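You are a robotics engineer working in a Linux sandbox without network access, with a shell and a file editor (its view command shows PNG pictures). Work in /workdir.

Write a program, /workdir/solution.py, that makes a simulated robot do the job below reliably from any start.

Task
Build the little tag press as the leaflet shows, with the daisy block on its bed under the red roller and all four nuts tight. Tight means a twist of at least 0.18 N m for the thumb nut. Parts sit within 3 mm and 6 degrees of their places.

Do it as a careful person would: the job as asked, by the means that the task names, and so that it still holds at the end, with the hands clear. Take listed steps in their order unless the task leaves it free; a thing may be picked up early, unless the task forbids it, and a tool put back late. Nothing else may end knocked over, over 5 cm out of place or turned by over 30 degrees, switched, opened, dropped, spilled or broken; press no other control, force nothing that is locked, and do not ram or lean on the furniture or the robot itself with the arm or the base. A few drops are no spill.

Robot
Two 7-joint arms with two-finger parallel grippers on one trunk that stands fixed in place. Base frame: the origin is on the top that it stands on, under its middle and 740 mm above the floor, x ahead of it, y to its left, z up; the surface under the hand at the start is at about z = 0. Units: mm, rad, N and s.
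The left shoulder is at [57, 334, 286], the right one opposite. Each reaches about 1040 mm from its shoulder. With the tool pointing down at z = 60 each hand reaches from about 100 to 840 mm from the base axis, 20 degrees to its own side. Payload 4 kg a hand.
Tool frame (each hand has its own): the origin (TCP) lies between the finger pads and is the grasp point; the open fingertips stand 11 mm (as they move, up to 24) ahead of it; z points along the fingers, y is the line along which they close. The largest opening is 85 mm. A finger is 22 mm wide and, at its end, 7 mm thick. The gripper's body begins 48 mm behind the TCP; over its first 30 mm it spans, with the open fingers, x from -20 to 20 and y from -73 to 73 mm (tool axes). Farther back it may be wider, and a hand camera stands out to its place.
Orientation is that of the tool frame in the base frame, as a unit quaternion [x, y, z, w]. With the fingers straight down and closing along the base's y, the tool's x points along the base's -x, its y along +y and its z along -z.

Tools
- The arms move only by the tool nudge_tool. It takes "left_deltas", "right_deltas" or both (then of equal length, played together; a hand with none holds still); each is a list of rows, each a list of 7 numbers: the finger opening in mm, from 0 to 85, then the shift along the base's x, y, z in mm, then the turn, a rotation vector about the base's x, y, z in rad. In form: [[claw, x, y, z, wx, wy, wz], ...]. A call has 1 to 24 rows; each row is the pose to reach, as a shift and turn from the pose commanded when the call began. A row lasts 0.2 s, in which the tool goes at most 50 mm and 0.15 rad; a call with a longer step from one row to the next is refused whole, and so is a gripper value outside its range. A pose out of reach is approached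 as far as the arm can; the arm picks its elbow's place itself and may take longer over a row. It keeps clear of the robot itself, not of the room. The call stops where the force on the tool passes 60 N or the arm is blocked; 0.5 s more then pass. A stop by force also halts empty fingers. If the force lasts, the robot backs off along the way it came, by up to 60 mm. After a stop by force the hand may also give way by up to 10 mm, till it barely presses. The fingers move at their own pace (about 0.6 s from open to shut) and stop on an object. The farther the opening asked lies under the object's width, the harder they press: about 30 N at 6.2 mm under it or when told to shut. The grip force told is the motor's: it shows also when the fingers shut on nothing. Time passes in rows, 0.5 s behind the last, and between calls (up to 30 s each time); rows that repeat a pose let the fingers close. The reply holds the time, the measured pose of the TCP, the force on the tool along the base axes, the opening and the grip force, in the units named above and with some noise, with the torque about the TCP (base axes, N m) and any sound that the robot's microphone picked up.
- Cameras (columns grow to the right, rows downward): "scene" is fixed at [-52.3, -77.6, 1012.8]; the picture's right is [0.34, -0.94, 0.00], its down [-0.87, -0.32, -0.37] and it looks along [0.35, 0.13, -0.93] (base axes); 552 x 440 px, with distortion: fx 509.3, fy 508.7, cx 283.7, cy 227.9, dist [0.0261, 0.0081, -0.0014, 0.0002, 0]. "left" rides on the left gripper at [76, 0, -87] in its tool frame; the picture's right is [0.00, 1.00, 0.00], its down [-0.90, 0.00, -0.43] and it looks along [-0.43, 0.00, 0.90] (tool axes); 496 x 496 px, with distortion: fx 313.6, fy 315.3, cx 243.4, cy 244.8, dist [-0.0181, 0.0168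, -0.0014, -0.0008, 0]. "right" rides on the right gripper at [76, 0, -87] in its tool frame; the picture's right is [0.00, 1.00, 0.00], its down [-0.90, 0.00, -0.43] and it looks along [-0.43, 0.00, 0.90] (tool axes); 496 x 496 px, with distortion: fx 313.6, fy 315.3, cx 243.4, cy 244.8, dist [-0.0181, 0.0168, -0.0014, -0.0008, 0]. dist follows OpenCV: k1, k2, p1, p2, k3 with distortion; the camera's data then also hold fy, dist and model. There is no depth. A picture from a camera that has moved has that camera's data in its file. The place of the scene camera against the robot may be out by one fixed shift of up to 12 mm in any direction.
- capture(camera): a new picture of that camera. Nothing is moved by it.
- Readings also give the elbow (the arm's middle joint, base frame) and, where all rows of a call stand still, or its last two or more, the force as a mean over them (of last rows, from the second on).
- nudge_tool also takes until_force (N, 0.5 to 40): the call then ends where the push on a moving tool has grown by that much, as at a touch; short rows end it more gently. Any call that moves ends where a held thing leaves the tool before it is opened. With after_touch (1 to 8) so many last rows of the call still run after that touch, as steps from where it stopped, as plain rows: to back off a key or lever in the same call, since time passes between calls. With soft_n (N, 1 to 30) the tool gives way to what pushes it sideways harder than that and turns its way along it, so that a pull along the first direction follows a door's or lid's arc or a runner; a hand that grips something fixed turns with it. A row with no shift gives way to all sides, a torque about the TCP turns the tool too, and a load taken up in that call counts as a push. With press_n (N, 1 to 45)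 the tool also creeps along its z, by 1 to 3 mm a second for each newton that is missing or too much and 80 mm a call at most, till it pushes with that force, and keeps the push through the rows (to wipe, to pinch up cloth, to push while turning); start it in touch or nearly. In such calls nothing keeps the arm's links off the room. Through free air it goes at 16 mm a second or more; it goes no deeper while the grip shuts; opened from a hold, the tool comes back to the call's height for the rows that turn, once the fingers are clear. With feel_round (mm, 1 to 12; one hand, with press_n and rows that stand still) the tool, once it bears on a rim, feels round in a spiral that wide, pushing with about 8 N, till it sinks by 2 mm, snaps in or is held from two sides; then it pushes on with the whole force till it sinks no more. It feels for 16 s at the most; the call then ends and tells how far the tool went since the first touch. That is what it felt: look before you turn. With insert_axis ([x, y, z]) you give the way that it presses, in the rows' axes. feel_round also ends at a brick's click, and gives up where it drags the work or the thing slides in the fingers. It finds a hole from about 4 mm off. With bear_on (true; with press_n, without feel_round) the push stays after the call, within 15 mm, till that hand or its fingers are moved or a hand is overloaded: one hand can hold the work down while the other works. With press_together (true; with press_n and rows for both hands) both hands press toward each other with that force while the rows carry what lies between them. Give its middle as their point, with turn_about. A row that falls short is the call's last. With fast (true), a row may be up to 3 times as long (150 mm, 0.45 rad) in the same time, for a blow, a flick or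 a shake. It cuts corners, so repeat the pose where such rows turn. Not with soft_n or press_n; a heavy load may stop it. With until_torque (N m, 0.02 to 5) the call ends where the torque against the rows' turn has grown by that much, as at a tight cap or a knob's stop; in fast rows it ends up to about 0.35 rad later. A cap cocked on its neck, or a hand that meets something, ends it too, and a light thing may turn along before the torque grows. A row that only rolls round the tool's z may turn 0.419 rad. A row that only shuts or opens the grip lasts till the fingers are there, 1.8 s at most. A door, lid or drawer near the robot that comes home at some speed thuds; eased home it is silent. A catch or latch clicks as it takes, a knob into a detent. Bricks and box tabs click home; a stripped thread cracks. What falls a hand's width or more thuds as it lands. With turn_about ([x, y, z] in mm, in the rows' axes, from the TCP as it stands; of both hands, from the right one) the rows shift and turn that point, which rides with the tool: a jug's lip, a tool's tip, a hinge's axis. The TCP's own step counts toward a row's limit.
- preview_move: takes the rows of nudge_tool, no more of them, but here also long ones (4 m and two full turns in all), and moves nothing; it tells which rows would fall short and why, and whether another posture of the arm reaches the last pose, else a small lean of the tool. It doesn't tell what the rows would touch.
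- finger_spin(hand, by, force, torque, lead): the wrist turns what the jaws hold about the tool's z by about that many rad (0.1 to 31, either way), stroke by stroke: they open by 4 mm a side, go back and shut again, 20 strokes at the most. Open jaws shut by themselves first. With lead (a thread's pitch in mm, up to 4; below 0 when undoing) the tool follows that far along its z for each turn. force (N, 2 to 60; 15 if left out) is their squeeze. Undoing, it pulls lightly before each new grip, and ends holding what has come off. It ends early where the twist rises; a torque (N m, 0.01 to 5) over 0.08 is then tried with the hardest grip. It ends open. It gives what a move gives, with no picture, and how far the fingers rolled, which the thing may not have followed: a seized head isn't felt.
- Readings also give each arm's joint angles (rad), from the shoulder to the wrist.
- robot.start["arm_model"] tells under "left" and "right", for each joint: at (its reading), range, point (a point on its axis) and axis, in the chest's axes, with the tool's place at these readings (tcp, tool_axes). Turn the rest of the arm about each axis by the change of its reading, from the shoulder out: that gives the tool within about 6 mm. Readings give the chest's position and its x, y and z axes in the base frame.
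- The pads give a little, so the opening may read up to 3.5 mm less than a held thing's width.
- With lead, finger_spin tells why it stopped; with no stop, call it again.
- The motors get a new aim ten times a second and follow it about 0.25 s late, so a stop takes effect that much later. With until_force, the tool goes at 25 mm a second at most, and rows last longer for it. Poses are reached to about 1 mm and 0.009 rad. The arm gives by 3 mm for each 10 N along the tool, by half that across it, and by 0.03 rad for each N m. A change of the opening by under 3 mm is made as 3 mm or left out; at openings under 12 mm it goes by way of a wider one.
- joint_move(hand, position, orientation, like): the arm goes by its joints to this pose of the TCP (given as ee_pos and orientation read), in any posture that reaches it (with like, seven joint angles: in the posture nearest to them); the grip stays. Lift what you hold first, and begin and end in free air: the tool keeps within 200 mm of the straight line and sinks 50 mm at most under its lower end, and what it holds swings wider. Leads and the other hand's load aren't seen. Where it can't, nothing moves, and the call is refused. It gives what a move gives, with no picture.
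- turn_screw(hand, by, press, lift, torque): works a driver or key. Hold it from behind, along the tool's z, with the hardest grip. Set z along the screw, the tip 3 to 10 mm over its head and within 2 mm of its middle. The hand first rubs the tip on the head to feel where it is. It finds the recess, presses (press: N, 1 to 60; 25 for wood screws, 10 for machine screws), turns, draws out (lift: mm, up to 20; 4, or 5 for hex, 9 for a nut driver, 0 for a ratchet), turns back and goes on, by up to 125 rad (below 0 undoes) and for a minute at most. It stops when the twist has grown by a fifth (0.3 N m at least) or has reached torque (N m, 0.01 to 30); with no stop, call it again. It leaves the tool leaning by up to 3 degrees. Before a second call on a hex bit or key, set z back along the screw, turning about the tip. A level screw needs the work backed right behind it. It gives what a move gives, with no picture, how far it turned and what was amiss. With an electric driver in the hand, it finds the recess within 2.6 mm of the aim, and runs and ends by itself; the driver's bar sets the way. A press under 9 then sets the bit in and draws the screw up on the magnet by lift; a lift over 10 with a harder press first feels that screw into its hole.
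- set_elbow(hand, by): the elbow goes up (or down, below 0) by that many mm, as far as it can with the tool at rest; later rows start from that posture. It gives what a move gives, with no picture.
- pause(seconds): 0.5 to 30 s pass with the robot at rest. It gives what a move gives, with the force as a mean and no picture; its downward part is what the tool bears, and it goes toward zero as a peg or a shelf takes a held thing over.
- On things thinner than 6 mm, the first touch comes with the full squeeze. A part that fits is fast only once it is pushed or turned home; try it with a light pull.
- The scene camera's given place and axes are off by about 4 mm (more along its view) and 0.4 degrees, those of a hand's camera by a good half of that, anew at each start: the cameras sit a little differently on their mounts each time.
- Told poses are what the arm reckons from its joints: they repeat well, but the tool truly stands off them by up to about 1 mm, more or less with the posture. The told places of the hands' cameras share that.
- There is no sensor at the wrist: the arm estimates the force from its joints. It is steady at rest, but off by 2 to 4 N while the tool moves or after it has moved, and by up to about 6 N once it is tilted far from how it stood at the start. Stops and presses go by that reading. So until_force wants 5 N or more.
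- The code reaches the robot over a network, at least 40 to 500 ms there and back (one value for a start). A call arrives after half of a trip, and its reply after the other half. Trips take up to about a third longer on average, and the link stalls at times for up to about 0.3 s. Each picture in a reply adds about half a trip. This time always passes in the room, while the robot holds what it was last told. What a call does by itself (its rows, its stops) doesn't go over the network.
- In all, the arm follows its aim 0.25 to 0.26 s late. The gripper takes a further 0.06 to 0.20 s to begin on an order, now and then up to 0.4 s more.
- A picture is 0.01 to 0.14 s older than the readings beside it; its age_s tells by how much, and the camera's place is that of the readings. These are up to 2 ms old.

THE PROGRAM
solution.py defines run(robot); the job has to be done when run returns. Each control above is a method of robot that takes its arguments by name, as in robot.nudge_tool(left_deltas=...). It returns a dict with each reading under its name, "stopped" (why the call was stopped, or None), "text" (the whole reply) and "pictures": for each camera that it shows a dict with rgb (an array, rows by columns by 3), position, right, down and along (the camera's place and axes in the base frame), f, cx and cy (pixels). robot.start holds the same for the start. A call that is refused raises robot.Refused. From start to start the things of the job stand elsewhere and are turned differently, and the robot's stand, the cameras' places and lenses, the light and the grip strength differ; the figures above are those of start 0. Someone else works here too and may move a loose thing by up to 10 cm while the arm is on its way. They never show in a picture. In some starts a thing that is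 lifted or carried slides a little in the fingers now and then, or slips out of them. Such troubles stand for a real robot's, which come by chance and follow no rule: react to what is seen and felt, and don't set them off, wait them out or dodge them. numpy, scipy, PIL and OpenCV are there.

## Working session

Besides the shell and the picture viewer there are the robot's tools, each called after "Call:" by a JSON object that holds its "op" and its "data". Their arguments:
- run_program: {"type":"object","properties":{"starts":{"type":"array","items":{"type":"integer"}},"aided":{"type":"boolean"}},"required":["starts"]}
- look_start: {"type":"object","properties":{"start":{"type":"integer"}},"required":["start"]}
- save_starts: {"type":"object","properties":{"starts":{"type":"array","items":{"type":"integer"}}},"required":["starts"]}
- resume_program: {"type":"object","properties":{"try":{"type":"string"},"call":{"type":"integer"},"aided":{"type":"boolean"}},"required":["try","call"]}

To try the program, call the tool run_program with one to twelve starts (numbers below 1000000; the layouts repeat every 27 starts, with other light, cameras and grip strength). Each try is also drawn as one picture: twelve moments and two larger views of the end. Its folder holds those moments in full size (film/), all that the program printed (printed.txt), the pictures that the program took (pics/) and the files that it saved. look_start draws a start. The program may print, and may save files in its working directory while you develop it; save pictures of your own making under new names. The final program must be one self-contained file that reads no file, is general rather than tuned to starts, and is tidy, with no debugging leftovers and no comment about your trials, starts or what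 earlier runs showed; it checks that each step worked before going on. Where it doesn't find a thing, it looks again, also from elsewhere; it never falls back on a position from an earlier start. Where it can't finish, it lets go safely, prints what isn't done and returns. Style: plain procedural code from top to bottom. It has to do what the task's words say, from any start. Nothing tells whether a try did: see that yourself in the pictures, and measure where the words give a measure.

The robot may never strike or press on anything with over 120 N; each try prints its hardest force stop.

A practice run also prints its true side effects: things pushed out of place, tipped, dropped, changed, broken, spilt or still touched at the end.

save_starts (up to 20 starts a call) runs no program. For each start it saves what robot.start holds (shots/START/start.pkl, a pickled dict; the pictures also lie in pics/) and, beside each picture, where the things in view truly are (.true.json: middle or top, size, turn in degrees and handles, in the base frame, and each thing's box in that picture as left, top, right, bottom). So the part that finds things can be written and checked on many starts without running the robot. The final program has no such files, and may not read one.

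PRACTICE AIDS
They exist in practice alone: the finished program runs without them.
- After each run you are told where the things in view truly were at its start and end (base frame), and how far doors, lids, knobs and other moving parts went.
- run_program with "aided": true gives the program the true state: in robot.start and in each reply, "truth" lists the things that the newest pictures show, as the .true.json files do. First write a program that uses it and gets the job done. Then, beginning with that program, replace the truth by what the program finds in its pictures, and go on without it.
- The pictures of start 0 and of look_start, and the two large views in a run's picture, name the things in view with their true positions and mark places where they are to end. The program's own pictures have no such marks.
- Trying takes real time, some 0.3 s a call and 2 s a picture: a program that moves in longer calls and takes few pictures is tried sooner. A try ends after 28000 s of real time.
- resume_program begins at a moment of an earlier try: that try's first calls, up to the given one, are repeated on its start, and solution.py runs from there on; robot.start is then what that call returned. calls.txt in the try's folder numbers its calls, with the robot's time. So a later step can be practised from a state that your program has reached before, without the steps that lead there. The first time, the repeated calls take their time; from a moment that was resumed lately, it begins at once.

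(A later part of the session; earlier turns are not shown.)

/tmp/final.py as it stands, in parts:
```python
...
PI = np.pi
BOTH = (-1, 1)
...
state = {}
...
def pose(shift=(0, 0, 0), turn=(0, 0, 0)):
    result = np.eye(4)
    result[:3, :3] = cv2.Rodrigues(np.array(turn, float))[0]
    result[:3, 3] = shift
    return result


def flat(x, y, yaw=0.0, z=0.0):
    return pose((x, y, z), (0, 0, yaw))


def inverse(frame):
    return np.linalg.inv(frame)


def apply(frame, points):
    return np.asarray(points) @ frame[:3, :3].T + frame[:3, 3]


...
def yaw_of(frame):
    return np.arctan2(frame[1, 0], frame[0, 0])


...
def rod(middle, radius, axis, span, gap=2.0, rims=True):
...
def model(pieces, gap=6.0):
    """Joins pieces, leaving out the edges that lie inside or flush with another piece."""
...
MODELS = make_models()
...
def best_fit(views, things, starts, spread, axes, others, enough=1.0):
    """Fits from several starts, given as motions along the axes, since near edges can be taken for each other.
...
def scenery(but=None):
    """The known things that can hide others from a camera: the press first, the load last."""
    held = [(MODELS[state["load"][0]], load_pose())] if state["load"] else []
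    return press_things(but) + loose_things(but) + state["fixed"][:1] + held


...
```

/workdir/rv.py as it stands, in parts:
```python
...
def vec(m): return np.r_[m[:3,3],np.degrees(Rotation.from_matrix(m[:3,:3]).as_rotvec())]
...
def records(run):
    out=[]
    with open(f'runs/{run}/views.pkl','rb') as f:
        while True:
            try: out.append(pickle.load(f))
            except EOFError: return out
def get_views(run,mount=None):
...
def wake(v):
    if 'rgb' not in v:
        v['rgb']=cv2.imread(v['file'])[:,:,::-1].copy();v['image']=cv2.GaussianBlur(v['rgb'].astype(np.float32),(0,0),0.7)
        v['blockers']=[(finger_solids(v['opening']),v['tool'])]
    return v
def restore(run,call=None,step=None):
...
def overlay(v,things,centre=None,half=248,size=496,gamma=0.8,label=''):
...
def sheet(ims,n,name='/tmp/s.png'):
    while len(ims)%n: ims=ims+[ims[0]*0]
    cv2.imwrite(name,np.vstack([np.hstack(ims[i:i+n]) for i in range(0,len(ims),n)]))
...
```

```bash
cd /workdir && for r in runs/032_* runs/025_*; do echo -n "${r#*start}: "; grep -h "gauge rubber\|in seat rubber\|confirm rubber" $r/log.txt | tail -3 | cut -c13-110 | tr -s ' ' | tr '\n' '|'; echo; done; echo; for r in runs/032_*; do echo -n "${r#*start}: "; grep -h "gauge steel\|in seat steel" $r/log.txt | tail -2 | cut -c13-110 | tr -s ' ' | tr '\n' '|'; echo; done
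```

```text
163: confirm rubber [ 0.76 -2.45 0. 0. 0. -0.28] 0.75 0.78|gauge rubber [-1.09 -0.1 0.01 0.03 0.11 -0.01] [ 0.01 0.01 0.69 -0. 1.01 -0.02] 0.79|in seat rubber [ 1. 0.19 1.1 -0. -0.97 -0.05] 0.7|
164: confirm rubber [-0.75 -0.02 -0.01 0. 0. -0.62] 0.7 0.76|gauge rubber [-0.56 -0.04 -0.01 0.01 -0.02 0.1 ] [ 0. 0.08 -1.19 -0.02 0.04 -0.1 ] 0.71|in seat rubber [-0.23 -0.14 -1.44 0. -0.09 0.03] 0.88|
168: confirm rubber [ 0.55 0.67 -0.01 -0. -0. 0.05] 0.75 0.79|gauge rubber [-0.63 -0.14 0.02 0.03 0.01 -0.03] [-0.06 0.08 1.2 -0.02 1.24 -0.19] 0.81|in seat rubber [ 0.94 0.08 1.45 -0. -1.49 0.28] 0.86|
174: confirm rubber [ 0.59 -0.91 -0.01 0. -0. 0.1 ] 0.66 0.8|gauge rubber [-0.98 -0.03 0. 0.01 0.1 0.03] [ 0.05 -0.02 0.92 0.01 1.49 0.01] 0.75|in seat rubber [ 1.28 0.87 -0.09 0. -0.96 -0.22] 0.73|
177: confirm rubber [ 0.46 -1.15 -0.01 0. -0. 0.49] 0.68 0.77|gauge rubber [-0.93 -0.08 0.01 0.02 0.12 0.09] [-0.12 0.05 1.35 -0.02 1.1 -0.07] 0.8|in seat rubber [ 0.92 -0.38 0.42 -0. -1.3 0.01] 0.81|
178: confirm rubber [-0.79 -0.53 -0.01 0. -0. 0.11] 0.66 0.78|gauge rubber [-0.51 -0. 0.01 0. 0.07 0.01] [ 0.02 -0.01 1.32 0. 1.46 0.03] 0.82|in seat rubber [ 0.68 -0.14 -0.27 -0. -1.04 0.06] 0.69|
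179: confirm rubber [ 3.11 1.85 -0.01 0. -0. -0.07] 0.66 0.72|gauge rubber [-2.25 0.14 -0.01 -0.03 0.15 -0.34] [ 0.03 -0.1 0.6 0.03 1.47 0.13] 0.72|in seat rubber [ 1.68 -0.02 0.13 -0. -1.44 -0.01] 0.72|
181: confirm rubber [-0.13 -0.87 -0.01 0. -0. -0.09] 0.61 0.72|gauge rubber [-0.34 -0.04 -0.01 0.01 0.11 0.03] [ 0.05 0.02 0.63 -0.01 1.51 -0.01] 0.63|in seat rubber [ 0.39 -0.52 -0.7 -0. -0.54 -0.17] 0.76|
182: confirm rubber [ 1.35 1.56 -0.01 0. -0. 0.08] 0.69 0.76|gauge rubber [-1.47 0.04 0.01 -0. 0.13 -0.28] [ 0.02 -0.04 0.88 0.01 1.41 0.03] 0.78|in seat rubber [ 1.12 -0.29 -0.02 -0. -1.32 0.1 ] 0.72|
183: confirm rubber [-0.31 0.76 -0.01 -0. -0. -0.49] 0.7 0.76|gauge rubber [-1.66 0. 0.01 -0. 0.05 -0.02] [-0.01 -0.04 1.32 0.01 1.41 0.04] 0.83|in seat rubber [ 1.11 -0.11 0.22 -0. -1.29 -0.13] 0.81|
184: confirm rubber [ 2.3 0.33 -0. 0. -0. -0.07] 0.7 0.69|gauge rubber [-1.92 0.01 -0.01 -0. 0.1 -0.06] [ 0.11 -0.03 -0.66 0.01 0.29 0.08] 0.79|in seat rubber [ 0.8 -0. -0.61 -0. -0.11 0.12] 0.85|
186: confirm rubber [-1.1 0.1 -0.02 -0. -0. 0. ] 0.73 0.72|gauge rubber [-0.17 -0.04 -0.01 0.02 0.13 -0.22] [ 0.09 0.12 -1.22 -0.03 -0.13 -0.14] 0.74|in seat rubber [ 0.31 0.04 -0.98 -0. 0.14 0.2 ] 0.91|
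54: confirm rubber [ 1.27 -1.04 -0.01 0. -0. -0.17] 0.64 0.8|gauge rubber [-1.78 0.01 0.01 0. 0.09 -0.11] [-0.31 0.02 1.22 -0.01 1.35 -0.04] 0.87|in seat rubber [ 0.77 -0.19 -0.29 -0. -1.22 -0.39] 0.79|
55: confirm rubber [ 1.22 1.38 -0.01 -0. -0. 0.42] 0.69 0.78|gauge rubber [-1.43 -0.01 0.01 0.01 0.12 -0.06] [-0.02 -0.02 1.48 0.01 1.4 0.02] 0.82|in seat rubber [ 0.35 -0.7 -0.46 0. -0.91 0.08] 0.87|
56: confirm rubber [-0.61 0.14 -0.02 -0. 0. -0.01] 0.67 0.75|gauge rubber [-1.27 -0.16 0.01 0.04 0.09 0.12] [ 0. 0.11 1.59 -0.04 1.77 -0.14] 0.8|in seat rubber [-0.42 0.2 -0.02 0. 1.43 -0.25] 0.78|
60: confirm rubber [-0.69 1.53 -0.01 -0. -0. -0.07] 0.64 0.76|gauge rubber [-0.24 -0.09 -0.01 0.03 0.15 -0.01] [ 0.05 0.03 -0.64 -0.01 0.37 -0.03] 0.77|in seat rubber [ 0. -0.02 -1.56 -0. -0.17 -0.01] 0.89|
63: confirm rubber [-1.67 3.25 -0.01 -0. -0. -0.48] 0.69 0.77|gauge rubber [-2.21 0.09 0.01 -0.03 0.06 -0.02] [-0.08 -0.07 0.91 0.02 1.37 0.13] 0.86|in seat rubber [ 0.84 -0.38 0.23 -0. -1.32 -0.06] 0.74|
69: confirm rubber [ 1.59 -0.3 -0.01 -0. -0. -0.13] 0.68 0.76|gauge rubber [-1.59 -0.14 -0.01 0.05 0.03 -0.04] [ 0.02 -0. -1. 0. -0.06 0.01] 0.72|in seat rubber [ 0.86 -0.25 -1.26 0. 0.03 0.07] 0.83|
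70: confirm rubber [-0.98 0.15 -0. -0. -0. -0.09] 0.64 0.78|gauge rubber [-0.5 -0.05 0.01 0.02 0.09 -0.15] [ 0.01 0. 1.57 0. 2. -0.05] 0.78|in seat rubber [ 0.89 0.68 -0.71 -0. -0.61 -0.11] 0.78|
72: confirm rubber [ 0.17 0.29 -0.01 -0. -0. 0.06] 0.63 0.76|gauge rubber [-0.25 0.15 -0.01 -0.04 0.1 -0.18] [ 0.02 0.04 -0.24 -0.01 0.48 -0. ] 0.61|in seat rubber [ 1.72 0.23 -0.38 -0. -0.74 -0.14] 0.76|
74: confirm rubber [ 0.93 -3.16 -0. 0. -0. -0.01] 0.71 0.82|gauge rubber [-1.36 0.04 0.01 -0.01 0.1 -0.03] [ 0.03 -0.03 0.9 0.01 1.36 0.03] 0.79|in seat rubber [ 1.4 -0.06 0.68 -0. -1.06 0.02] 0.75|
75: confirm rubber [-0.69 1.59 -0.02 -0. -0. 0.45] 0.71 0.79|gauge rubber [-1.1 -0.07 0.01 0.02 0.05 -0.04] [-0.01 0.02 1.34 -0.01 1.35 -0.07] 0.84|in seat rubber [ 1.25 0.02 -0.43 -0. -0.47 0.06] 0.84|
76: confirm rubber [ 4.18 -0.16 -0. 0. 0. -0.14] 0.62 0.71|gauge rubber [-2.84 -0.01 0. 0. 0.03 0.04] [ 0. 0.01 0.26 -0. 0.43 0. ] 0.77|in seat rubber [ 0.67 0.66 -1.92 -0. -0.18 -0.11] 0.84|
78: confirm rubber [-0.37 -0.23 -0.01 0. -0. -0.02] 0.63 0.74|gauge rubber [-0.94 0.02 0. -0.01 0.07 0.04] [ 0.03 0.01 1.1 -0. 1.68 -0.1 ] 0.79|in seat rubber [ 0.83 0.18 -0.28 -0. -0.67 0.08] 0.75|

163: gauge steel [ 0.19 -0.06 -0.01 0.02 0.06 -0.06] [ 0.59 0.06 -1.44 -0.02 0.44 -0.4 ] 0.65|in seat steel [-0.72 -0.24 1.1 0. 0.61 0.01] 0.66|
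164: gauge steel [-0.45 -0.11 -0.01 0.03 0.15 0.28] [ 0.61 0.03 -1.01 -0.01 1.28 -0.03] 0.77|in seat steel [ 1.05 -0.38 0.02 0. 0.17 0.17] 0.71|
168: gauge steel [-0.49 -0.01 -0.02 0.01 0.06 -0.33] [ 0.32 -0.01 -0.85 0. 0.66 -0.07] 0.81|in seat steel [ 0.36 0.48 -0.07 -0. -0.34 -0. ] 0.77|
174: gauge steel [ 0.09 0.02 -0.01 -0. 0.1 -0.05] [ 0.47 -0.02 -1.21 0.01 0.75 -0.12] 0.76|in seat steel [-0.13 0.14 0.14 -0. 0. -0.27] 0.74|
177: gauge steel [-0.05 -0.01 0. -0. 0.09 0.12] [ 0.38 0.01 -0.47 -0. 0.46 0.01] 0.7|in seat steel [-0.14 0.39 0.04 -0. 0.02 -0.56] 0.61|
178: gauge steel [-1.58 0.08 0. -0.02 0.09 -0.25] [ 0.01 -0.05 0.33 0.02 1. 0.03] 0.79|in seat steel [ 0.62 -0.14 -0.09 0. -0.21 0.18] 0.78|
179: gauge steel [-0.14 0.06 -0. -0.01 0.2 -0.1 ] [ 0.19 -0.05 -0.28 0.01 0.85 0.02] 0.75|in seat steel [ 0.11 -0.01 1.06 0. 1.38 0.01] 0.73|
181: gauge steel [ 0.28 0.09 -0. -0.02 0.13 -0.14] [ 0.37 -0.09 -0.69 0.02 0.74 -0.11] 0.72|in seat steel [-0.59 -0.19 0.35 -0. 0.58 -0.85] 0.58|
182: gauge steel [-0.79 -0.09 -0. 0.03 0.11 -0.18] [ 0.59 0.09 -0.96 -0.02 0.96 -0.03] 0.82|in seat steel [-0.06 -0.83 0.44 0. 0.06 0.25] 0.73|
183: gauge steel [ 0.24 -0.02 0. 0.01 0.22 -0.15] [ 0.29 -0.01 -0.52 0. 0.88 -0.02] 0.74|in seat steel [-0.45 0.14 0.26 -0. 0.09 -0.34] 0.58|
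184: gauge steel [ 0.17 -0.07 -0.01 0.02 0.13 0.13] [ 0.37 0.05 -0.73 -0.02 0.96 -0.07] 0.77|in seat steel [ 0.74 0.48 -0.19 -0. -0.1 -0.5 ] 0.66|
186: gauge steel [-0.12 0.02 -0. -0.01 0.13 0.06] [ 0.21 -0.05 -0.34 0.02 0.83 -0.01] 0.76|in seat steel [-0.66 0.28 0.27 -0. 0.05 -0.97] 0.68|
```

```bash
cd /workdir && python rv.py 032_start182 237z 240 249 260z >/dev/null; python - <<'E'
from rv import *
run='032_start182';V=get_views(run);R=records(run)
ims=[]
for c in (240,260):
    th=[t for r in R if r['tag']!='view' and r['call']==c for t in r['things']]
    ims.append(overlay(V[c],th,None,248,800))
sheet(ims,2)
E
```

```text
(no output)
```

View /tmp/s.png

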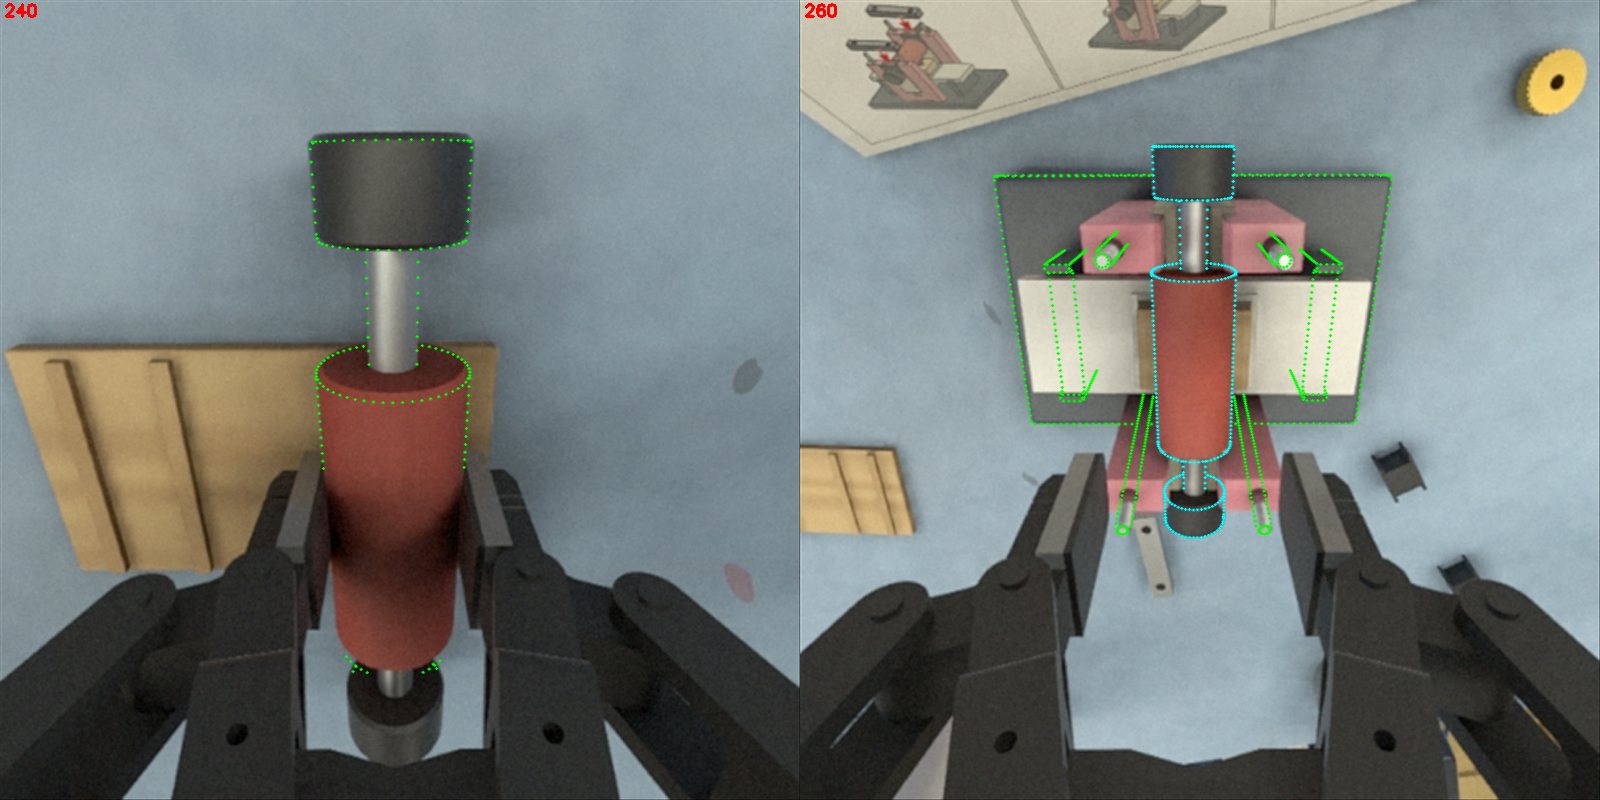

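```bash
cd /workdir && export OMP_NUM_THREADS=1 OPENBLAS_NUM_THREADS=1 && cat > ax2.py <<'E'
from rv import *
ims=[]
for run in ('032_start182','032_start174','032_start164'):
    V=get_views(run);R=records(run)
    seatcalls=[r for r in R if r['tag']=='seat']
    c0=[r['call'] for r in seatcalls if r['things'][0][0]=='rubber'][-1]
    g=[r for r in R if r['tag']=='gauge' and r['things'][0][0]=='rubber'][-1]
    v=V[g['call']];p=g['things'][0][1]
    s=np.sign(apply(inverse(p),v['camera'][:3,3])[0])
    ims.append(overlay(v,[],apply(p,(s*72,0,8)),62,500,0.5))
    ims.append(overlay(v,[],apply(p,(s*37,0,0)),62,500,0.6))
    best=None
    for r in seatcalls:
        if r['call']<c0: continue
        place=r['press']@flat(0,0,PI/2,96);e=apply(inverse(place),V[r['call']]['camera'][:3,3])
        sc=abs(abs(e[0])-70)+0.1*np.linalg.norm(e)
        if best is None or sc<best[0]: best=(sc,r['call'],place,np.sign(e[0]))
    ims.append(overlay(V[best[1]],[],apply(best[2],(best[3]*70,0,0)),45,500,0.5))
sheet(ims,3)
E
python ax2.py
```

```text
(no output)
```

View /tmp/s.png

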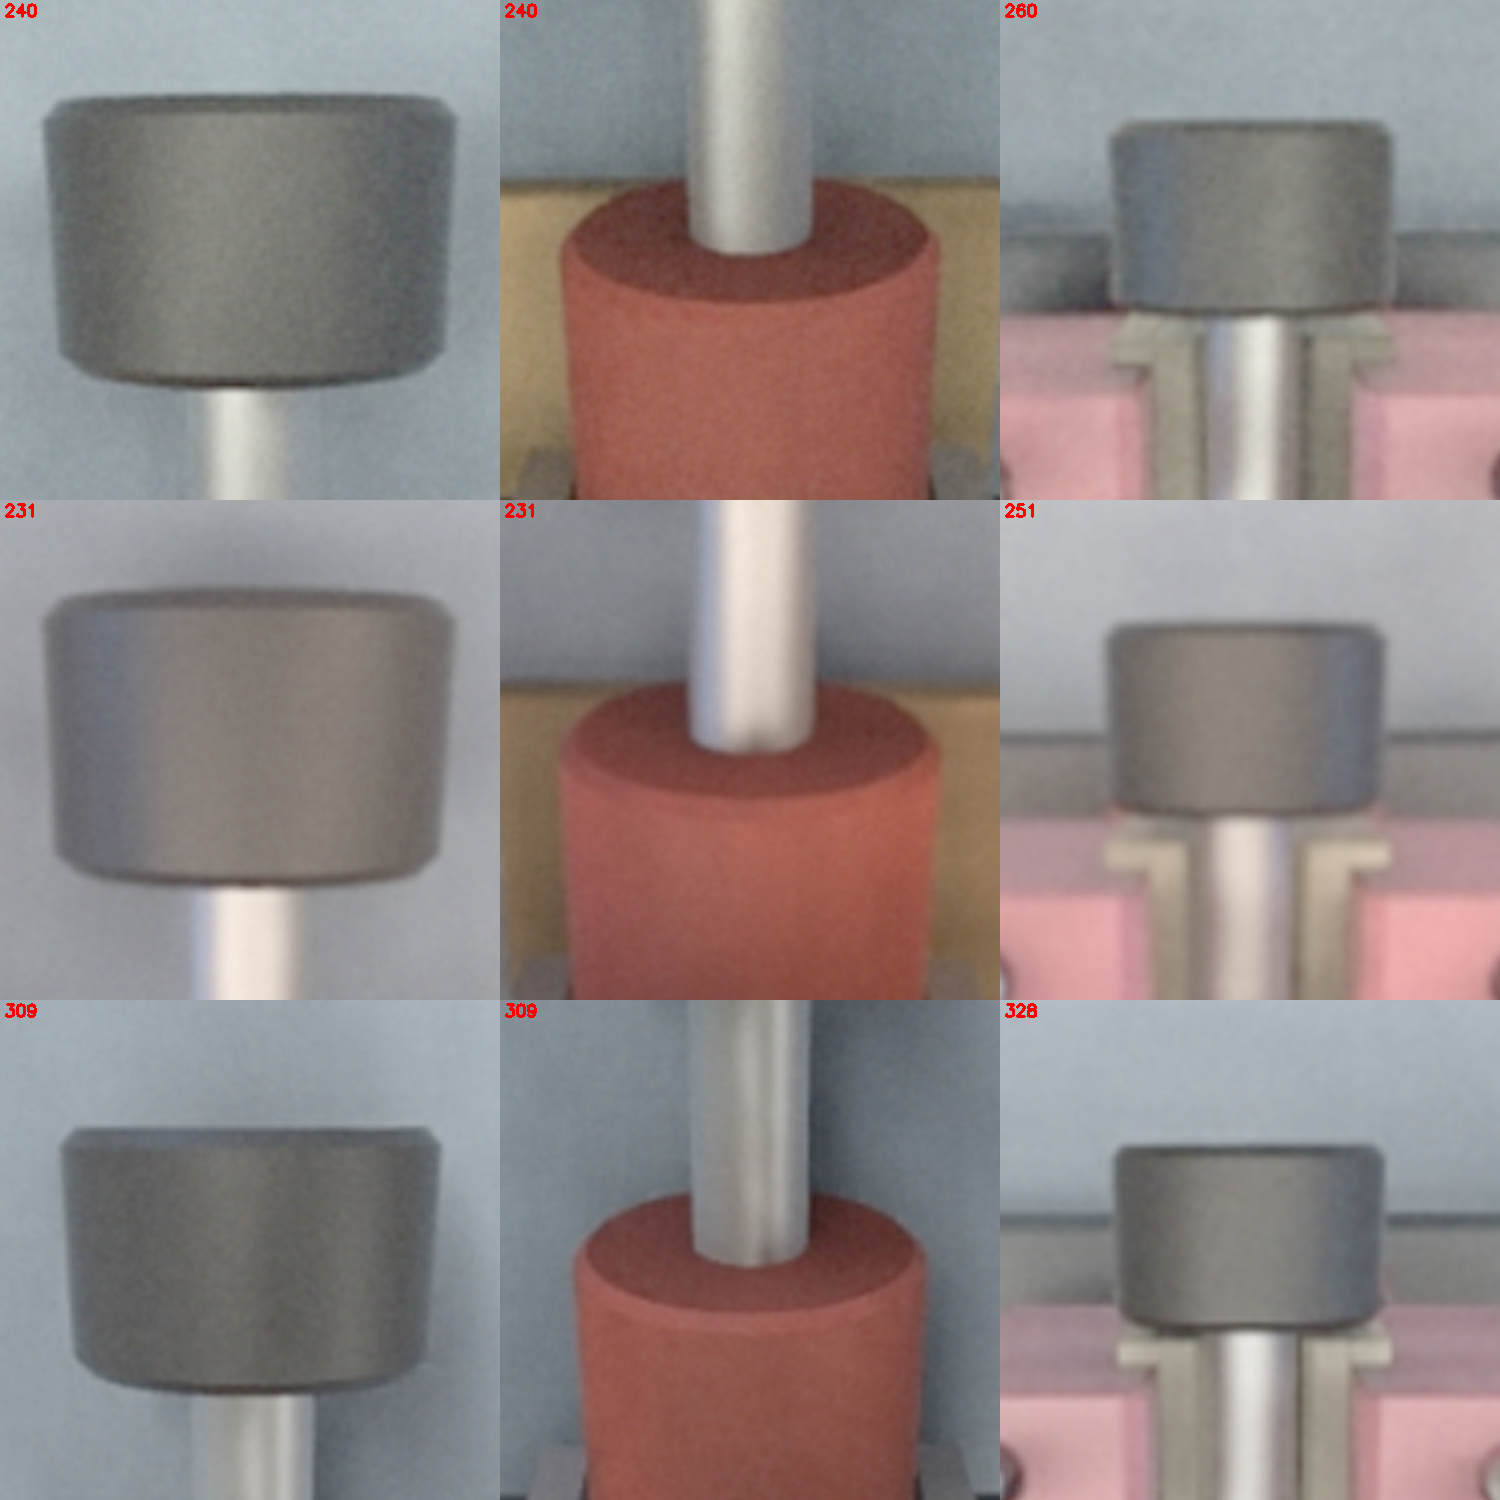

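```bash
cd /workdir && export OMP_NUM_THREADS=1 OPENBLAS_NUM_THREADS=1 && cat > ax3.py <<'E'
from rv import *
def rub(L=37.5,a=64,b=80,c=1,ra=5,R=16,K=14,cb=1):
    p=[rod((0,0),R,0,(cb-L,L-cb),rims=not cb),rod((0,0),ra,0,(-a,a),3,False)]
    if cb: p+=[rod((0,0),R-cb,0,(-L,L))]
    for s in BOTH:
        p+=[rod((0,0),K,0,(s*(a+c),s*(b-c)),rims=not c)]
        if c: p+=[rod((0,0),K-c,0,(s*a,s*b))]
    return model(p)
data=[]
for run in sorted(glob.glob('runs/032_*')):
    run=run[5:];V=get_views(run);R=records(run);restore(run,step=16)
    seatcalls=[r for r in R if r['tag']=='seat']
    c0=[r['call'] for r in seatcalls if r['things'][0][0]=='rubber'][-1]
    g=[r for r in R if r['tag']=='gauge' and r['things'][0][0]=='rubber'][-1]
    later=[]
    for r in seatcalls:
        if r['call']<c0: continue
        state.update(press=r['press'],parts=r['parts'],load=None)
        s=[q for q in seatcalls if q['call']==c0][0]
        seat=inverse(s['press'])@s['things'][0][1];seat=flat(0,0,np.sign(yaw_of(seat))*PI/2,96)
        later.append((wake(V[r['call']]),r['press']@seat,[t for t in scenery() if t[0] is not MODELS['rubber']]))
    data.append((run,wake(V[g['call']]),g['things'][0][1],later[:1]+later[1::3]))
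def score(m,verbose=False):
    G=[];S=[];D=[];B=[];T=[];dz=[]
    for run,v,p,later in data:
        sh,mo=best_fit([v],[(m,p)],[flat(x,0) for x in (0,1)],(1.5,0.5,0.05,0.01,0.003,0.02),p,[])
        gx=(inverse(p)@mo@p)[0,3];G.append(sh)
        sh2,mo2=best_fit([v],[(m,mo@p)],[pose()],(3,0.5,2,0.01,0.02,0.02),mo@p,[]);B.append(vec(inverse(mo@p)@mo2@mo@p))
        xs=[]
        for w,pl,ot in later:
            sh,mo=best_fit([w],[(m,pl)],[flat(x,0) for x in (0,1.5)],(2,1,1,1e-3,0.02,0.01),pl,ot);S.append(sh);o=vec(inverse(pl)@mo@pl);xs.append(o[0]);dz.append(o[2])
            if w is later[0][0]: T.append(o[4])
        D.append((gx,np.median(xs),np.std(xs)))
    D=np.array(D)
    return f'gauge {np.mean(G):.3f} seat {np.mean(S):.3f} gx {D[:,0].mean():.2f} seatx {D[:,1].mean():.2f} resid {np.mean(D[:,1]-D[:,0]):.2f}+-{np.std(D[:,1]-D[:,0]):.2f} spread {D[:,2].mean():.2f} tilt {np.mean(T):.2f} dz {np.mean(dz):.2f} bias {np.mean(B,0)[[0,2,4]].round(2)}'
if __name__=='__main__':
    print('old',score(MODELS['rubber']))
    for kw in [{},dict(L=37),dict(L=38),dict(a=63),dict(a=63.5),dict(a=64.5),dict(b=79.5),dict(b=80.5),dict(ra=4.7),dict(cb=0.6),dict(c=0.6)]:
        print(kw,score(rub(**kw)),flush=True)
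E
python ax3.py
```

```text
old gauge 0.658 seat 0.854 gx 0.11 seatx 0.70 resid 0.60+-0.73 spread 0.39 tilt 0.14 dz -0.81 bias [ 0.21 -0.45 -0.94]
{} gauge 0.621 seat 0.849 gx 0.49 seatx 0.65 resid 0.16+-0.61 spread 0.35 tilt 0.27 dz -0.13 bias [ 0.04 -0.39  0.07]
{'L': 37} gauge 0.561 seat 0.864 gx 0.08 seatx 0.66 resid 0.58+-0.79 spread 0.38 tilt -0.28 dz 0.31 bias [ 0.29 -0.31 -0.94]
{'L': 38} gauge 0.628 seat 0.852 gx 0.66 seatx 0.84 resid 0.18+-0.51 spread 0.39 tilt -0.13 dz -0.14 bias [ 0.05 -0.18 -0.21]
{'a': 63} gauge 0.659 seat 0.861 gx 0.67 seatx 0.66 resid -0.01+-0.55 spread 0.30 tilt 0.17 dz -0.16 bias [ 0.05 -0.11 -0.3 ]
{'a': 63.5} gauge 0.685 seat 0.858 gx 0.71 seatx 0.69 resid -0.02+-0.56 spread 0.31 tilt 0.28 dz -0.12 bias [-0.06 -0.45  0.3 ]
{'a': 64.5} gauge 0.615 seat 0.814 gx 0.71 seatx 0.63 resid -0.08+-0.58 spread 0.41 tilt 0.18 dz -0.13 bias [-0.07 -0.51  0.5 ]
{'b': 79.5} gauge 0.661 seat 0.818 gx 1.01 seatx 0.71 resid -0.30+-0.49 spread 0.49 tilt 0.25 dz 0.36 bias [0.03 0.12 0.21]
{'b': 80.5} gauge 0.599 seat 0.849 gx 0.32 seatx 0.56 resid 0.23+-0.76 spread 0.49 tilt 0.08 dz -0.59 bias [ 0.02 -0.92 -0.13]
{'ra': 4.7} gauge 0.568 seat 0.850 gx 0.49 seatx 0.65 resid 0.16+-0.61 spread 0.35 tilt 0.23 dz -0.11 bias [ 0.05 -0.36  0.01]
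{'cb': 0.6} gauge 0.587 seat 0.831 gx 0.20 seatx 0.63 resid 0.43+-0.64 spread 0.35 tilt 0.39 dz -0.21 bias [ 0.17 -0.44 -0.79]
{'c': 0.6} gauge 0.631 seat 0.864 gx 0.39 seatx 0.64 resid 0.25+-0.70 spread 0.33 tilt 0.04 dz -0.25 bias [ 0.09 -0.44 -0.2 ]
```

```bash
cd /workdir && export OMP_NUM_THREADS=1 OPENBLAS_NUM_THREADS=1 && cat > ax4.py <<'E'
from ax3 import *
for kw in [dict(a=63.3,L=37.7),dict(a=63.3,L=38),dict(a=63,L=38),dict(a=63.3,L=37.7,c=0.7),dict(a=63.3,L=37.7,b=79.8),dict(a=63.3,L=37.7,R=15.8),dict(a=63.3,L=37.7,R=16.2),dict(a=63.3,L=37.7,K=13.8),dict(a=63.3,L=37.7,K=14.2),dict(a=63.3,L=37.7,cb=1.3)]:
    print(kw,score(rub(**kw)),flush=True)
E
python ax4.py; cat src/d_find.py; ls *.py
```

```text
{'a': 63.3, 'L': 37.7} gauge 0.693 seat 0.867 gx 0.71 seatx 0.80 resid 0.09+-0.53 spread 0.34 tilt 0.10 dz -0.16 bias [-0.03 -0.25  0.05]
{'a': 63.3, 'L': 38} gauge 0.641 seat 0.869 gx 0.69 seatx 0.83 resid 0.14+-0.44 spread 0.36 tilt -0.05 dz -0.23 bias [ 0.02 -0.11 -0.25]
{'a': 63, 'L': 38} gauge 0.691 seat 0.872 gx 0.60 seatx 0.86 resid 0.27+-0.48 spread 0.36 tilt -0.29 dz -0.21 bias [ 0.1  -0.12 -0.4 ]
{'a': 63.3, 'L': 37.7, 'c': 0.7} gauge 0.672 seat 0.879 gx 0.67 seatx 0.82 resid 0.15+-0.55 spread 0.32 tilt -0.07 dz -0.24 bias [-0.   -0.22 -0.02]
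{'a': 63.3, 'L': 37.7, 'b': 79.8} gauge 0.731 seat 0.867 gx 0.86 seatx 0.83 resid -0.04+-0.41 spread 0.37 tilt 0.14 dz 0.06 bias [-0.04 -0.13  0.09]
{'a': 63.3, 'L': 37.7, 'R': 15.8} gauge 0.776 seat 0.865 gx 0.72 seatx 0.85 resid 0.13+-0.56 spread 0.36 tilt -0.12 dz 0.24 bias [-0.03 -0.04  0.02]
{'a': 63.3, 'L': 37.7, 'R': 16.2} gauge 0.543 seat 0.862 gx 0.67 seatx 0.77 resid 0.10+-0.48 spread 0.33 tilt 0.28 dz -0.50 bias [ 0.   -0.43 -0.09]
{'a': 63.3, 'L': 37.7, 'K': 13.8} gauge 0.682 seat 0.855 gx 0.73 seatx 0.79 resid 0.06+-0.46 spread 0.35 tilt 0.13 dz -0.07 bias [-0.04 -0.27  0.05]
{'a': 63.3, 'L': 37.7, 'K': 14.2} gauge 0.715 seat 0.869 gx 0.69 seatx 0.75 resid 0.06+-0.56 spread 0.32 tilt 0.04 dz -0.31 bias [-0.03 -0.34  0.2 ]
{'a': 63.3, 'L': 37.7, 'cb': 1.3} gauge 0.791 seat 0.864 gx 0.72 seatx 0.75 resid 0.03+-0.57 spread 0.32 tilt -0.02 dz -0.05 bias [-0.04 -0.12  0.07]
# ---------------------------------------------------------------- finding things in pictures

# Ranges of warmth, pinkness and brightness, as log ratios to the table's colour.
COLOURS = {
    "table": ((-0.08, 0.08), (-0.07, 0.07), (-0.7, 0.5)), "base": ((0.06, 0.3), (-0.08, 0.08), (-2, -0.25)),
    "frame": ((0.25, 0.88), (0.28, 1), (-1.3, 0.5)), "rubber": ((0.8, 1.6), (0.3, 0.9), (-1.5, 0.3)),
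    "bearing": ((0.2, 0.58), (-0.16, 0.02), (-0.75, 0.6)), "pressure": ((0.13, 0.42), (-0.1, 0.1), (-2.5, -0.4)),
    "bar": ((0.09, 0.36), (-0.09, 0.07), (-0.45, 0.9)), "steel": ((0.09, 0.42), (-0.06, 0.17), (-0.7, 0.9)),
    "bed": ((0.16, 0.42), (-0.08, 0.05), (-0.05, 0.8)), "daisy": ((0.42, 1), (-0.27, -0.02), (-0.9, 0.4)),
    "nut": ((0.45, 2.2), (-1.2, -0.21), (-1.4, 0.8)),
}

# The least warmth that the bright parts keep where a picture is overexposed.
PALE_IN_GLARE = {"bed": 0.03, "bar": 0.03, "steel": 0.03, "bearing": 0.08, "daisy": 0.15, "nut": 0.15}


def tones(view):
    """The picture as warmth, pinkness and brightness against the table, the bluest large thing in it."""
    if "tones" not in view:
        logs = np.log(view["image"] + 4)
        grid = np.mgrid[4:logs.shape[1]:8, 4:logs.shape[0]:8].reshape(2, -1).T
        ground = on_level(view, grid, 0)
        near = (np.abs(ground[:, 0] - 435) < 430) & (np.abs(ground[:, 1]) < 600)
        shown = silhouette(view, view["blockers"])[grid[:, 1], grid[:, 0]] == 0
        colours = logs[grid[:, 1], grid[:, 0]][shown & near if (shown & near).sum() > 200 else shown]
        colours = colours[colours.mean(1) > np.percentile(colours.mean(1), 15)]
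        order = np.argsort(colours[:, 2] - colours[:, 0])
        logs -= np.median(colours[order[int(0.75 * len(order)):int(0.97 * len(order))]], 0)
        view["tones"] = logs @ np.array([[1, 1, 1 / 3], [0, -2, 1 / 3], [-1, 1, 1 / 3]], np.float32)
    return view["tones"]


def colour_map(view, kind, others=()):
    """1 where the picture has this kind's colour, -1 where it has not, 0 where the fingers or these others show."""
    mask = cv2.inRange(tones(view), *np.transpose(COLOURS[kind]))
    if view.get("any colour"):
        mask = cv2.erode(~cv2.inRange(tones(view), *np.transpose(COLOURS["table"])), None)
    elif kind in ("base", "pressure"):
        mask |= cv2.inRange(tones(view), (-0.2, -0.15, -5), (0.45, 0.15, -0.9))
    elif kind in PALE_IN_GLARE:
        mask[(view["image"][..., 0] > 240) & (tones(view)[..., 0] > PALE_IN_GLARE[kind])] = 255
    result = cv2.medianBlur(mask, 3) / np.float32(127.5) - 1
    result[silhouette(view, [*view["blockers"], *others]) > 0] = 0
    return result


def window(view, colours, kind, frame, size=72):
    """A small view round a thing, and the colour map as that view sees it."""
    middle = apply(frame, MODELS[kind]["middle"])
    scale = 0.3 * size * np.linalg.norm(middle - view["camera"][:3, 3]) / (view["focal"][0] * MODELS[kind]["radius"])
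    offset = size / 2 - scale * project(view, middle)
    small = cv2.warpAffine(colours, np.c_[scale * np.eye(2), offset], (size, size))
    return {**view, "focal": view["focal"] * scale, "centre": view["centre"] * scale + offset, "rgb": small}, small


def stencil(view, kind, frame):
    """Weights that are positive on a thing's coloured body and negative on a rim round it."""
    solids = MODELS[kind]["solids"]
    inside = silhouette(view, [({"solids": solids[:1] if kind == "rubber" else solids}, frame)])
    rim = cv2.dilate(inside, np.ones((7, 7), np.uint8)) - inside
    return np.float32(0.6 * inside / max(inside.sum(), 1) - 0.4 * rim / max(rim.sum(), 1))


def colour_match(view, colours, kind, frame):
    small_view, small = window(view, colours, kind, frame)
    return float((stencil(small_view, kind, frame) * small).sum())


def slide_onto_colour(view, colours, kind, frame):
    """Shifts a thing level to where its silhouette best covers its colour. Returns the match and the pose."""
    small_view, small = window(view, colours, kind, frame)
    scores = cv2.matchTemplate(np.pad(small, 14), stencil(small_view, kind, frame), cv2.TM_CCORR)
    _, best, _, corner = cv2.minMaxLoc(scores)
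    middle = apply(frame, MODELS[kind]["middle"])
    moved = on_level(small_view, project(small_view, middle) + corner - 14, middle[2])[0]
    return best, pose(moved - middle) @ frame


def settle(view, kind, frame, others=(), slack=4.0, lean=1e-4):
    """Fits a resting thing to the picture. Returns its pose and the share of its edges that were found."""
    middle = pose(apply(frame, MODELS[kind]["middle"]))
    spin = 1e-4 if kind == "nut" and abs(frame[2, 2]) > 0.9 else slack / 40
    spread = (slack, slack, 0.02 + 30 * lean, lean, lean, spin)
    scale = view["focal"][0] / distance(middle, view["camera"])
    reach = np.clip(slack * scale, 2.5, 8)
    motion, share, count = fit([view], [(MODELS[kind], frame)], spread, middle, others,
                               (reach, 0.7 * reach, max(0.5 * reach, 2), 2, 2, 1.5))
    return motion @ frame, share * min(1, count / 40)


def patches(colours):
    """The area and centre of each coloured patch, also of those that hang on another by a thin neck."""
    found = []
    for neck in (1, 5, 11):
        mask = cv2.morphologyEx(np.uint8(colours > 0), cv2.MORPH_OPEN, np.ones((neck, neck), np.uint8))
        _, _, boxes, centres = cv2.connectedComponentsWithStats(mask)
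        for area, centre in zip(boxes[1:, 4], centres[1:]):
            if area > 25 and all(np.linalg.norm(centre - other) > 0.4 * area ** 0.5 for _, other in found):
                found.append((area, centre))
    return found


def sightings(view, kind, rests, others=(), wanted=lambda place: True):
    """Things of this kind that the picture may show, in these resting poses, as (merit, pose), the best first."""
    colours, shape = colour_map(view, kind, others), MODELS[kind]
    found = []
    for area, centre in patches(colours):
        for rest in rests:
            height = apply(rest, shape["middle"])[2]
            place = on_level(view, centre, height)[0]
            scale = view["focal"][0] / np.linalg.norm(place - view["camera"][:3, 3])
            if not (0.12 < area / (scale * shape["radius"]) ** 2 < 9 and wanted(place)):
                continue
            standing = abs(rest[2, 2]) > 0.9
            yaws = [0] if kind == "nut" and standing else np.arange(0, PI if standing else 2 * PI, PI / 12)
            centred = pose(-apply(rest, shape["middle"])) @ rest
            tried = [slide_onto_colour(view, colours, kind, pose(place, yaw * UP) @ centred) for yaw in yaws]
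            for match, frame in sorted(tried, key=lambda entry: -entry[0])[:2]:
                if match > 0.3:
                    frame = slide_onto_colour(view, colours, kind, frame)[1]
                    frame, share = settle(view, kind, frame, others)
                    found.append((share * colour_match(view, colours, kind, frame), frame))
    return sorted(found, key=lambda entry: -entry[0])


def well_shown(view, kind, frame, others=()):
    """Whether most of a thing would be in this picture."""
    points = apply(frame, MODELS[kind]["edges"][::7, :3])
    shown = in_picture(view, project(view, points)) & ((points - view["camera"][:3, 3]) @ view["camera"][:3, 2] > 30)
    if shown.mean() <= 0.7:
        return False
    return (shown & ~hidden(points, view["camera"][:3, 3], [*view["blockers"], *others])).mean() > 0.7


def best_sightings(views, kind, rests, others=(), wanted=lambda place: True):
    """The sightings of a kind in several pictures, each judged in all pictures that should show it."""
    found = sorted((entry for view in views for entry in sightings(view, kind, rests, others, wanted)),
                   key=lambda entry: -entry[0])
    colours = [colour_map(view, kind, others) for view in views]
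    judged = []
    for merit, frame in found:
        if merit < 0.35 * found[0][0] or any(distance(frame, other) < 15 for _, other in judged):
            continue
        merits = [merit]
        for view, colour in zip(views, colours):
            if well_shown(view, kind, frame, others):
                fitted, share = settle(view, kind, frame, others)
                merits.append(max(share * colour_match(view, colour, kind, fitted), 0))
        judged.append(((max(merits) + sum(merits[1:]) / (len(merits) - 0.5)) / 2, frame))
    return sorted(judged, key=lambda entry: -entry[0])


def colour_volume(views, kind, corner, size, others):
    """Rates the voxels of a box from -1 to 1 by how well the pictures agree that this kind's colour is there."""
    points = corner + VOXEL * np.moveaxis(np.indices(size), 0, -1).reshape(size[0], -1, 3)
    twins = [thing for thing in others if thing[0] is MODELS[kind]]
    votes = []
    for view in views:
        pixels = project(view, points)
        ahead = (points - view["camera"][:3, 3]) @ view["camera"][:3, 2] > 50
        votes.append(sample(colour_map(view, kind, twins), pixels).clip(-1, 1) * (in_picture(view, pixels) & ahead))
    likely = np.max(votes, 0) > 0.3
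    for view, vote in zip(views, votes):
        vote[likely] *= ~hidden(points[likely], view["camera"][:3, 3], others)
    return np.where(likely, np.mean(votes + np.minimum(votes, 0), 0).clip(-1, 1), -1).reshape(size)


def coloured_body(kind):
    """Some points of a part that have its colour, about the part's middle."""
    cloud = MODELS[kind]["cloud"] - MODELS[kind]["middle"]
    cloud = cloud[np.abs(cloud[:, 0]) < 38] if kind in ("steel", "rubber") else cloud
    return cloud[np.random.default_rng(0).permutation(len(cloud))[:120]]


def poses_in_volume(volume, corner, kind, middle):
    """Poses of any tilt near a middle that put a part where the volume is rated best, by a random climb."""
    random, body, shape = np.random.default_rng(0), 0.92 * coloured_body(kind), MODELS[kind]
    turns = Rotation.random(3000, random).as_matrix()
    middles = middle + random.normal(0, shape["radius"] / 6, (3000, 3))
    ratings = np.full(len(turns), -np.inf)
    for stride in np.geomspace(0.3, 0.03, 40):
        new_turns = Rotation.from_rotvec(random.normal(0, stride, middles.shape)).as_matrix() @ turns
        new_middles = middles + random.normal(0, 16 * stride, middles.shape)
        cells = (new_turns @ body.T + (new_middles - corner)[:, :, None]) / VOXEL
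        new_ratings = map_coordinates(volume, cells.swapaxes(0, 1), order=1, cval=-1).mean(1)
        better = new_ratings > ratings
        turns[better], middles[better], ratings[better] = new_turns[better], new_middles[better], new_ratings[better]
        kept = np.argsort(-ratings)[:max(300, int(0.8 * len(ratings)))]
        turns, middles, ratings = turns[kept], middles[kept], ratings[kept]
    spreads = (turns * (shape["half"] / shape["radius"]) ** 2) @ turns.swapaxes(1, 2)
    features = np.c_[spreads.reshape(-1, 9) / 0.06, middles / 5]
    chosen = []
    for k in np.flatnonzero(ratings > max(0.05, ratings[0] - 0.25)):
        if len(chosen) < 16 and all(np.linalg.norm(features[k] - features[other]) > 1 for other in chosen):
            chosen.append(k)
    return [pose(middles[k], Rotation.from_matrix(turns[k]).as_rotvec()) @ pose(-shape["middle"]) for k in chosen]


def edge_maps(view):
    """For each of a few directions, how clearly the picture has an edge across it: from -1 to 1."""
    if "edge maps" not in view:
        slopes = np.stack([cv2.Sobel(view["image"], -1, *order, scale=1 / 8) for order in ((1, 0), (0, 1))], 3)
        steepness = np.linalg.norm(slopes @ np.float32(circle(12)[:6].T), axis=2)
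        clear = np.clip((steepness - np.roll(steepness, 3, 2)) / 2.5 - 1, -1, 1)
        view["edge maps"] = gaussian_filter(clear, (1, 1, 0))
    return view["edge maps"]


def poses_on_edges(views, kind, rests, middle, others):
    """Resting poses near a middle whose edges best meet those in the pictures, whatever their colours."""
    shape, rated = MODELS[kind], []
    shifts = lifted(np.mgrid[-18:19:3, -18:19:3].reshape(2, -1).T, 2, 0)
    for rest in rests:
        *offset, height = apply(rest, shape["middle"])
        standing = abs(rest[2, 2]) > 0.9
        yaws = [0] if kind == "nut" and standing else np.arange(0, PI if standing else 2 * PI, 3.5 / shape["radius"])
        for yaw in yaws if abs(height - middle[2]) < 24 else ():
            frame, ratings = flat(*middle[:2], yaw) @ pose((*np.negative(offset), 0)) @ rest, np.zeros(len(shifts))
            for view in views:
                points, tangents = edge_points(visible_edges(view, shape, frame, others), frame, view["camera"][:3, 3])
                normals = edge_pixels(view, points, tangents)[1]
                ways = np.round(np.arctan2(normals[:, 1], normals[:, 0]) * 6 / PI).astype(int) % 6
                pixels = np.round(project(view, points + shifts[:, None])).astype(int)
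                pixels = pixels.clip(0, np.array(view["rgb"].shape[1::-1]) - 1)
                ratings += edge_maps(view)[pixels[..., 1], pixels[..., 0], ways].sum(1)
            rated.append((ratings.max(), pose(shifts[ratings.argmax()]) @ frame))
    return [frame for _, frame in sorted(rated, key=lambda entry: -entry[0])[:8]]


def coloured_places(views, kind, near, reach, others):
    """The colour volume round a place, its corner, and the middles of its clumps, the best first."""
    corner = np.array([near[0] - reach, near[1] - reach, 0])
    volume = colour_volume(views, kind, corner, (2 * reach // VOXEL, 2 * reach // VOXEL, 200 // VOXEL), others)
    sigma = MODELS[kind]["radius"] / (2.5 * VOXEL)
    density = gaussian_filter(np.maximum(volume - 0.3, 0), sigma, mode="constant")
    peaks = np.argwhere((density == maximum_filter(density, 7)) & (density > max(0.01, 0.25 * density.max())))
    return volume, corner, list(corner + VOXEL * peaks[np.argsort(-density[tuple(peaks.T)])])


def evidence(views, kind, frame, others):
    """How far the edges found outweigh those missed, and the share found times the share of right colour."""
    weight = found = count = coloured = 0
    points, spread = apply(frame, coloured_body(kind) + MODELS[kind]["middle"]), (1, 1, 1, 0.004, 0.004, 0.01)
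    for view in views:
        motion, share, samples = fit([view], [(MODELS[kind], frame)], spread, None, others, (2.5, 2, 1.5))
        pixels = project(view, apply(motion, points))
        shown = in_picture(view, pixels) & ~hidden(points, view["camera"][:3, 3], [*others, *view["blockers"]])
        coloured += (sample(colour_map(view, kind), pixels[None])[0][shown] > 0).sum()
        weight, found, count = weight + shown.sum(), found + share * samples, count + samples
    return found - 0.5 * count, found / max(count, 60) * min(1, 0.3 + coloured / max(weight, 1))


def fit_freely(views, kind, frame, others):
    middle = pose(apply(frame, MODELS[kind]["middle"]))
    for reaches in ((8, 6, 5, 4, 3, 3), (4, 3, 2.5, 2, 2, 2)):
        frame = fit(views, [(MODELS[kind], frame)], (4, 4, 4, 0.15, 0.15, 0.15), middle, others, reaches)[0] @ frame
    return frame


def seen_through(views, points):
    """For each point: 1 if some picture shows the table behind it, -1 if they show only other things, else 0."""
    bare, covered = np.zeros(points.shape[:-1], bool), np.zeros(points.shape[:-1], bool)
    for view in views:
        pixels = project(view, points)
        ahead = (points - view["camera"][:3, 3]) @ view["camera"][:3, 2] > 50
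        colour = sample(colour_map(view, "table"), pixels) * (in_picture(view, pixels) & ahead)
        bare |= colour > 0.5
        covered |= colour < -0.5
    return np.where(bare, 1, -covered.astype(int))


def cell_of(points):
    """The indices into the ground map of these places."""
    cells = np.round((np.asarray(points)[..., :2] - GROUND[0, 0, :2]) / CELL).astype(int)
    return tuple(np.moveaxis(np.clip(cells, 0, np.array(GROUND.shape[:2]) - 1), -1, 0))


def fit_leaflet(views, rough):
    """The share of the leaflet's edges that the pictures show near a rough pose, and its pose there."""
    near = sorted(views, key=lambda view: len(visible_edges(view, MODELS["leaflet"], rough)))[-3:]
    offsets = itertools.product((0, 10, 20), (-14, 0, 14), (-0.04, 0, 0.04), near)
    fitted = [settle(view, "leaflet", rough @ flat(x, y, yaw), slack=8)[0] for x, y, yaw, view in offsets]
    return max(((np.mean([settle(view, "leaflet", frame, slack=2)[1] for view in near]), frame) for frame in fitted),
               key=lambda entry: entry[0])


def find_leaflet(views, base):
    """The pose of the leaflet's foot edge, x pointing away from the base, with nothing tall between the two."""
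    ranges = np.arange(0, 2 * PI, 0.05), np.arange(90, 450, 8), np.arange(-450, 451, 12)
    yaws, ahead, aside = (axis.ravel() for axis in np.meshgrid(*ranges))
    forward = np.c_[np.cos(yaws), np.sin(yaws)]
    sideways = forward[:, ::-1] * (-1, 1)
    feet = base[:2, 3] + ahead[:, None] * forward + aside[:, None] * sideways
    scores = np.zeros(len(feet))
    for height in (0, 80, 160):
        clear = seen_through(views, GROUND + height * UP)
        probes = [(14, y, -1) for y in range(-195, 196, 39)] + [(-14, y, 1) for y in range(-195, 196, 39)]
        probes += [(x, a * y, sign) for x in (14, 35) for a in BOTH for y, sign in ((196, -1), (226, 1))]
        probes += [(x, y, 1) for x in (-80, -160) for y in range(-195, 196, 78) if height]
        for x, y, sign in probes:
            seen = clear[cell_of(feet + (x + height * LEAFLET_LEAN) * forward + y * sideways)]
            scores += sign * (np.minimum(seen, 0) if x < -50 else seen)
    candidates = []
    for _ in range(3):
        best = scores.argmax()
        share, frame = fit_leaflet(views, flat(*feet[best], yaws[best]))
        candidates.append((scores[best] + 40 * share, frame))
        scores[(np.linalg.norm(feet - feet[best], axis=1) < 100) & (np.abs(wrap(yaws - yaws[best])) < 0.4)] = -np.inf
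    note("leaflet", [(round(rating), vec(frame)[[0, 1, 5]].round().tolist()) for rating, frame in candidates])  #DEV
    return max(candidates, key=lambda entry: entry[0])[1]


SURE = 0.31
CELL, VOXEL = 5, 4
GROUND = np.dstack([*np.mgrid[-250:1100:CELL, -800:800:CELL], np.zeros((1350 // CELL, 1600 // CELL))])
LEAFLET_LEAN = 150 / 263


ax.py
ax2.py
ax3.py
ax4.py
build.py
col.py
d10.py
d11.py
d12.py
d13.py
d14.py
d15.py
d16.py
d2.py
d3.py
d4.py
d5.py
d6.py
d7.py
d8.py
d9.py
dims.py
dr.py
ds.py
eng0.py
ex1.py
ex2.py
ex3.py
ex4.py
fl.py
gm.py
gs.py
kit.py
kl.py
l9.py
lf.py
lg.py
lib0.py
lint.py
meas.py
ov.py
pl.py
plotlay.py
probe.py
rv.py
solution.py
st.py
sub.py
sv.py
sv2.py
t1.py
t2.py
t21.py
t3.py
vis0.py
```

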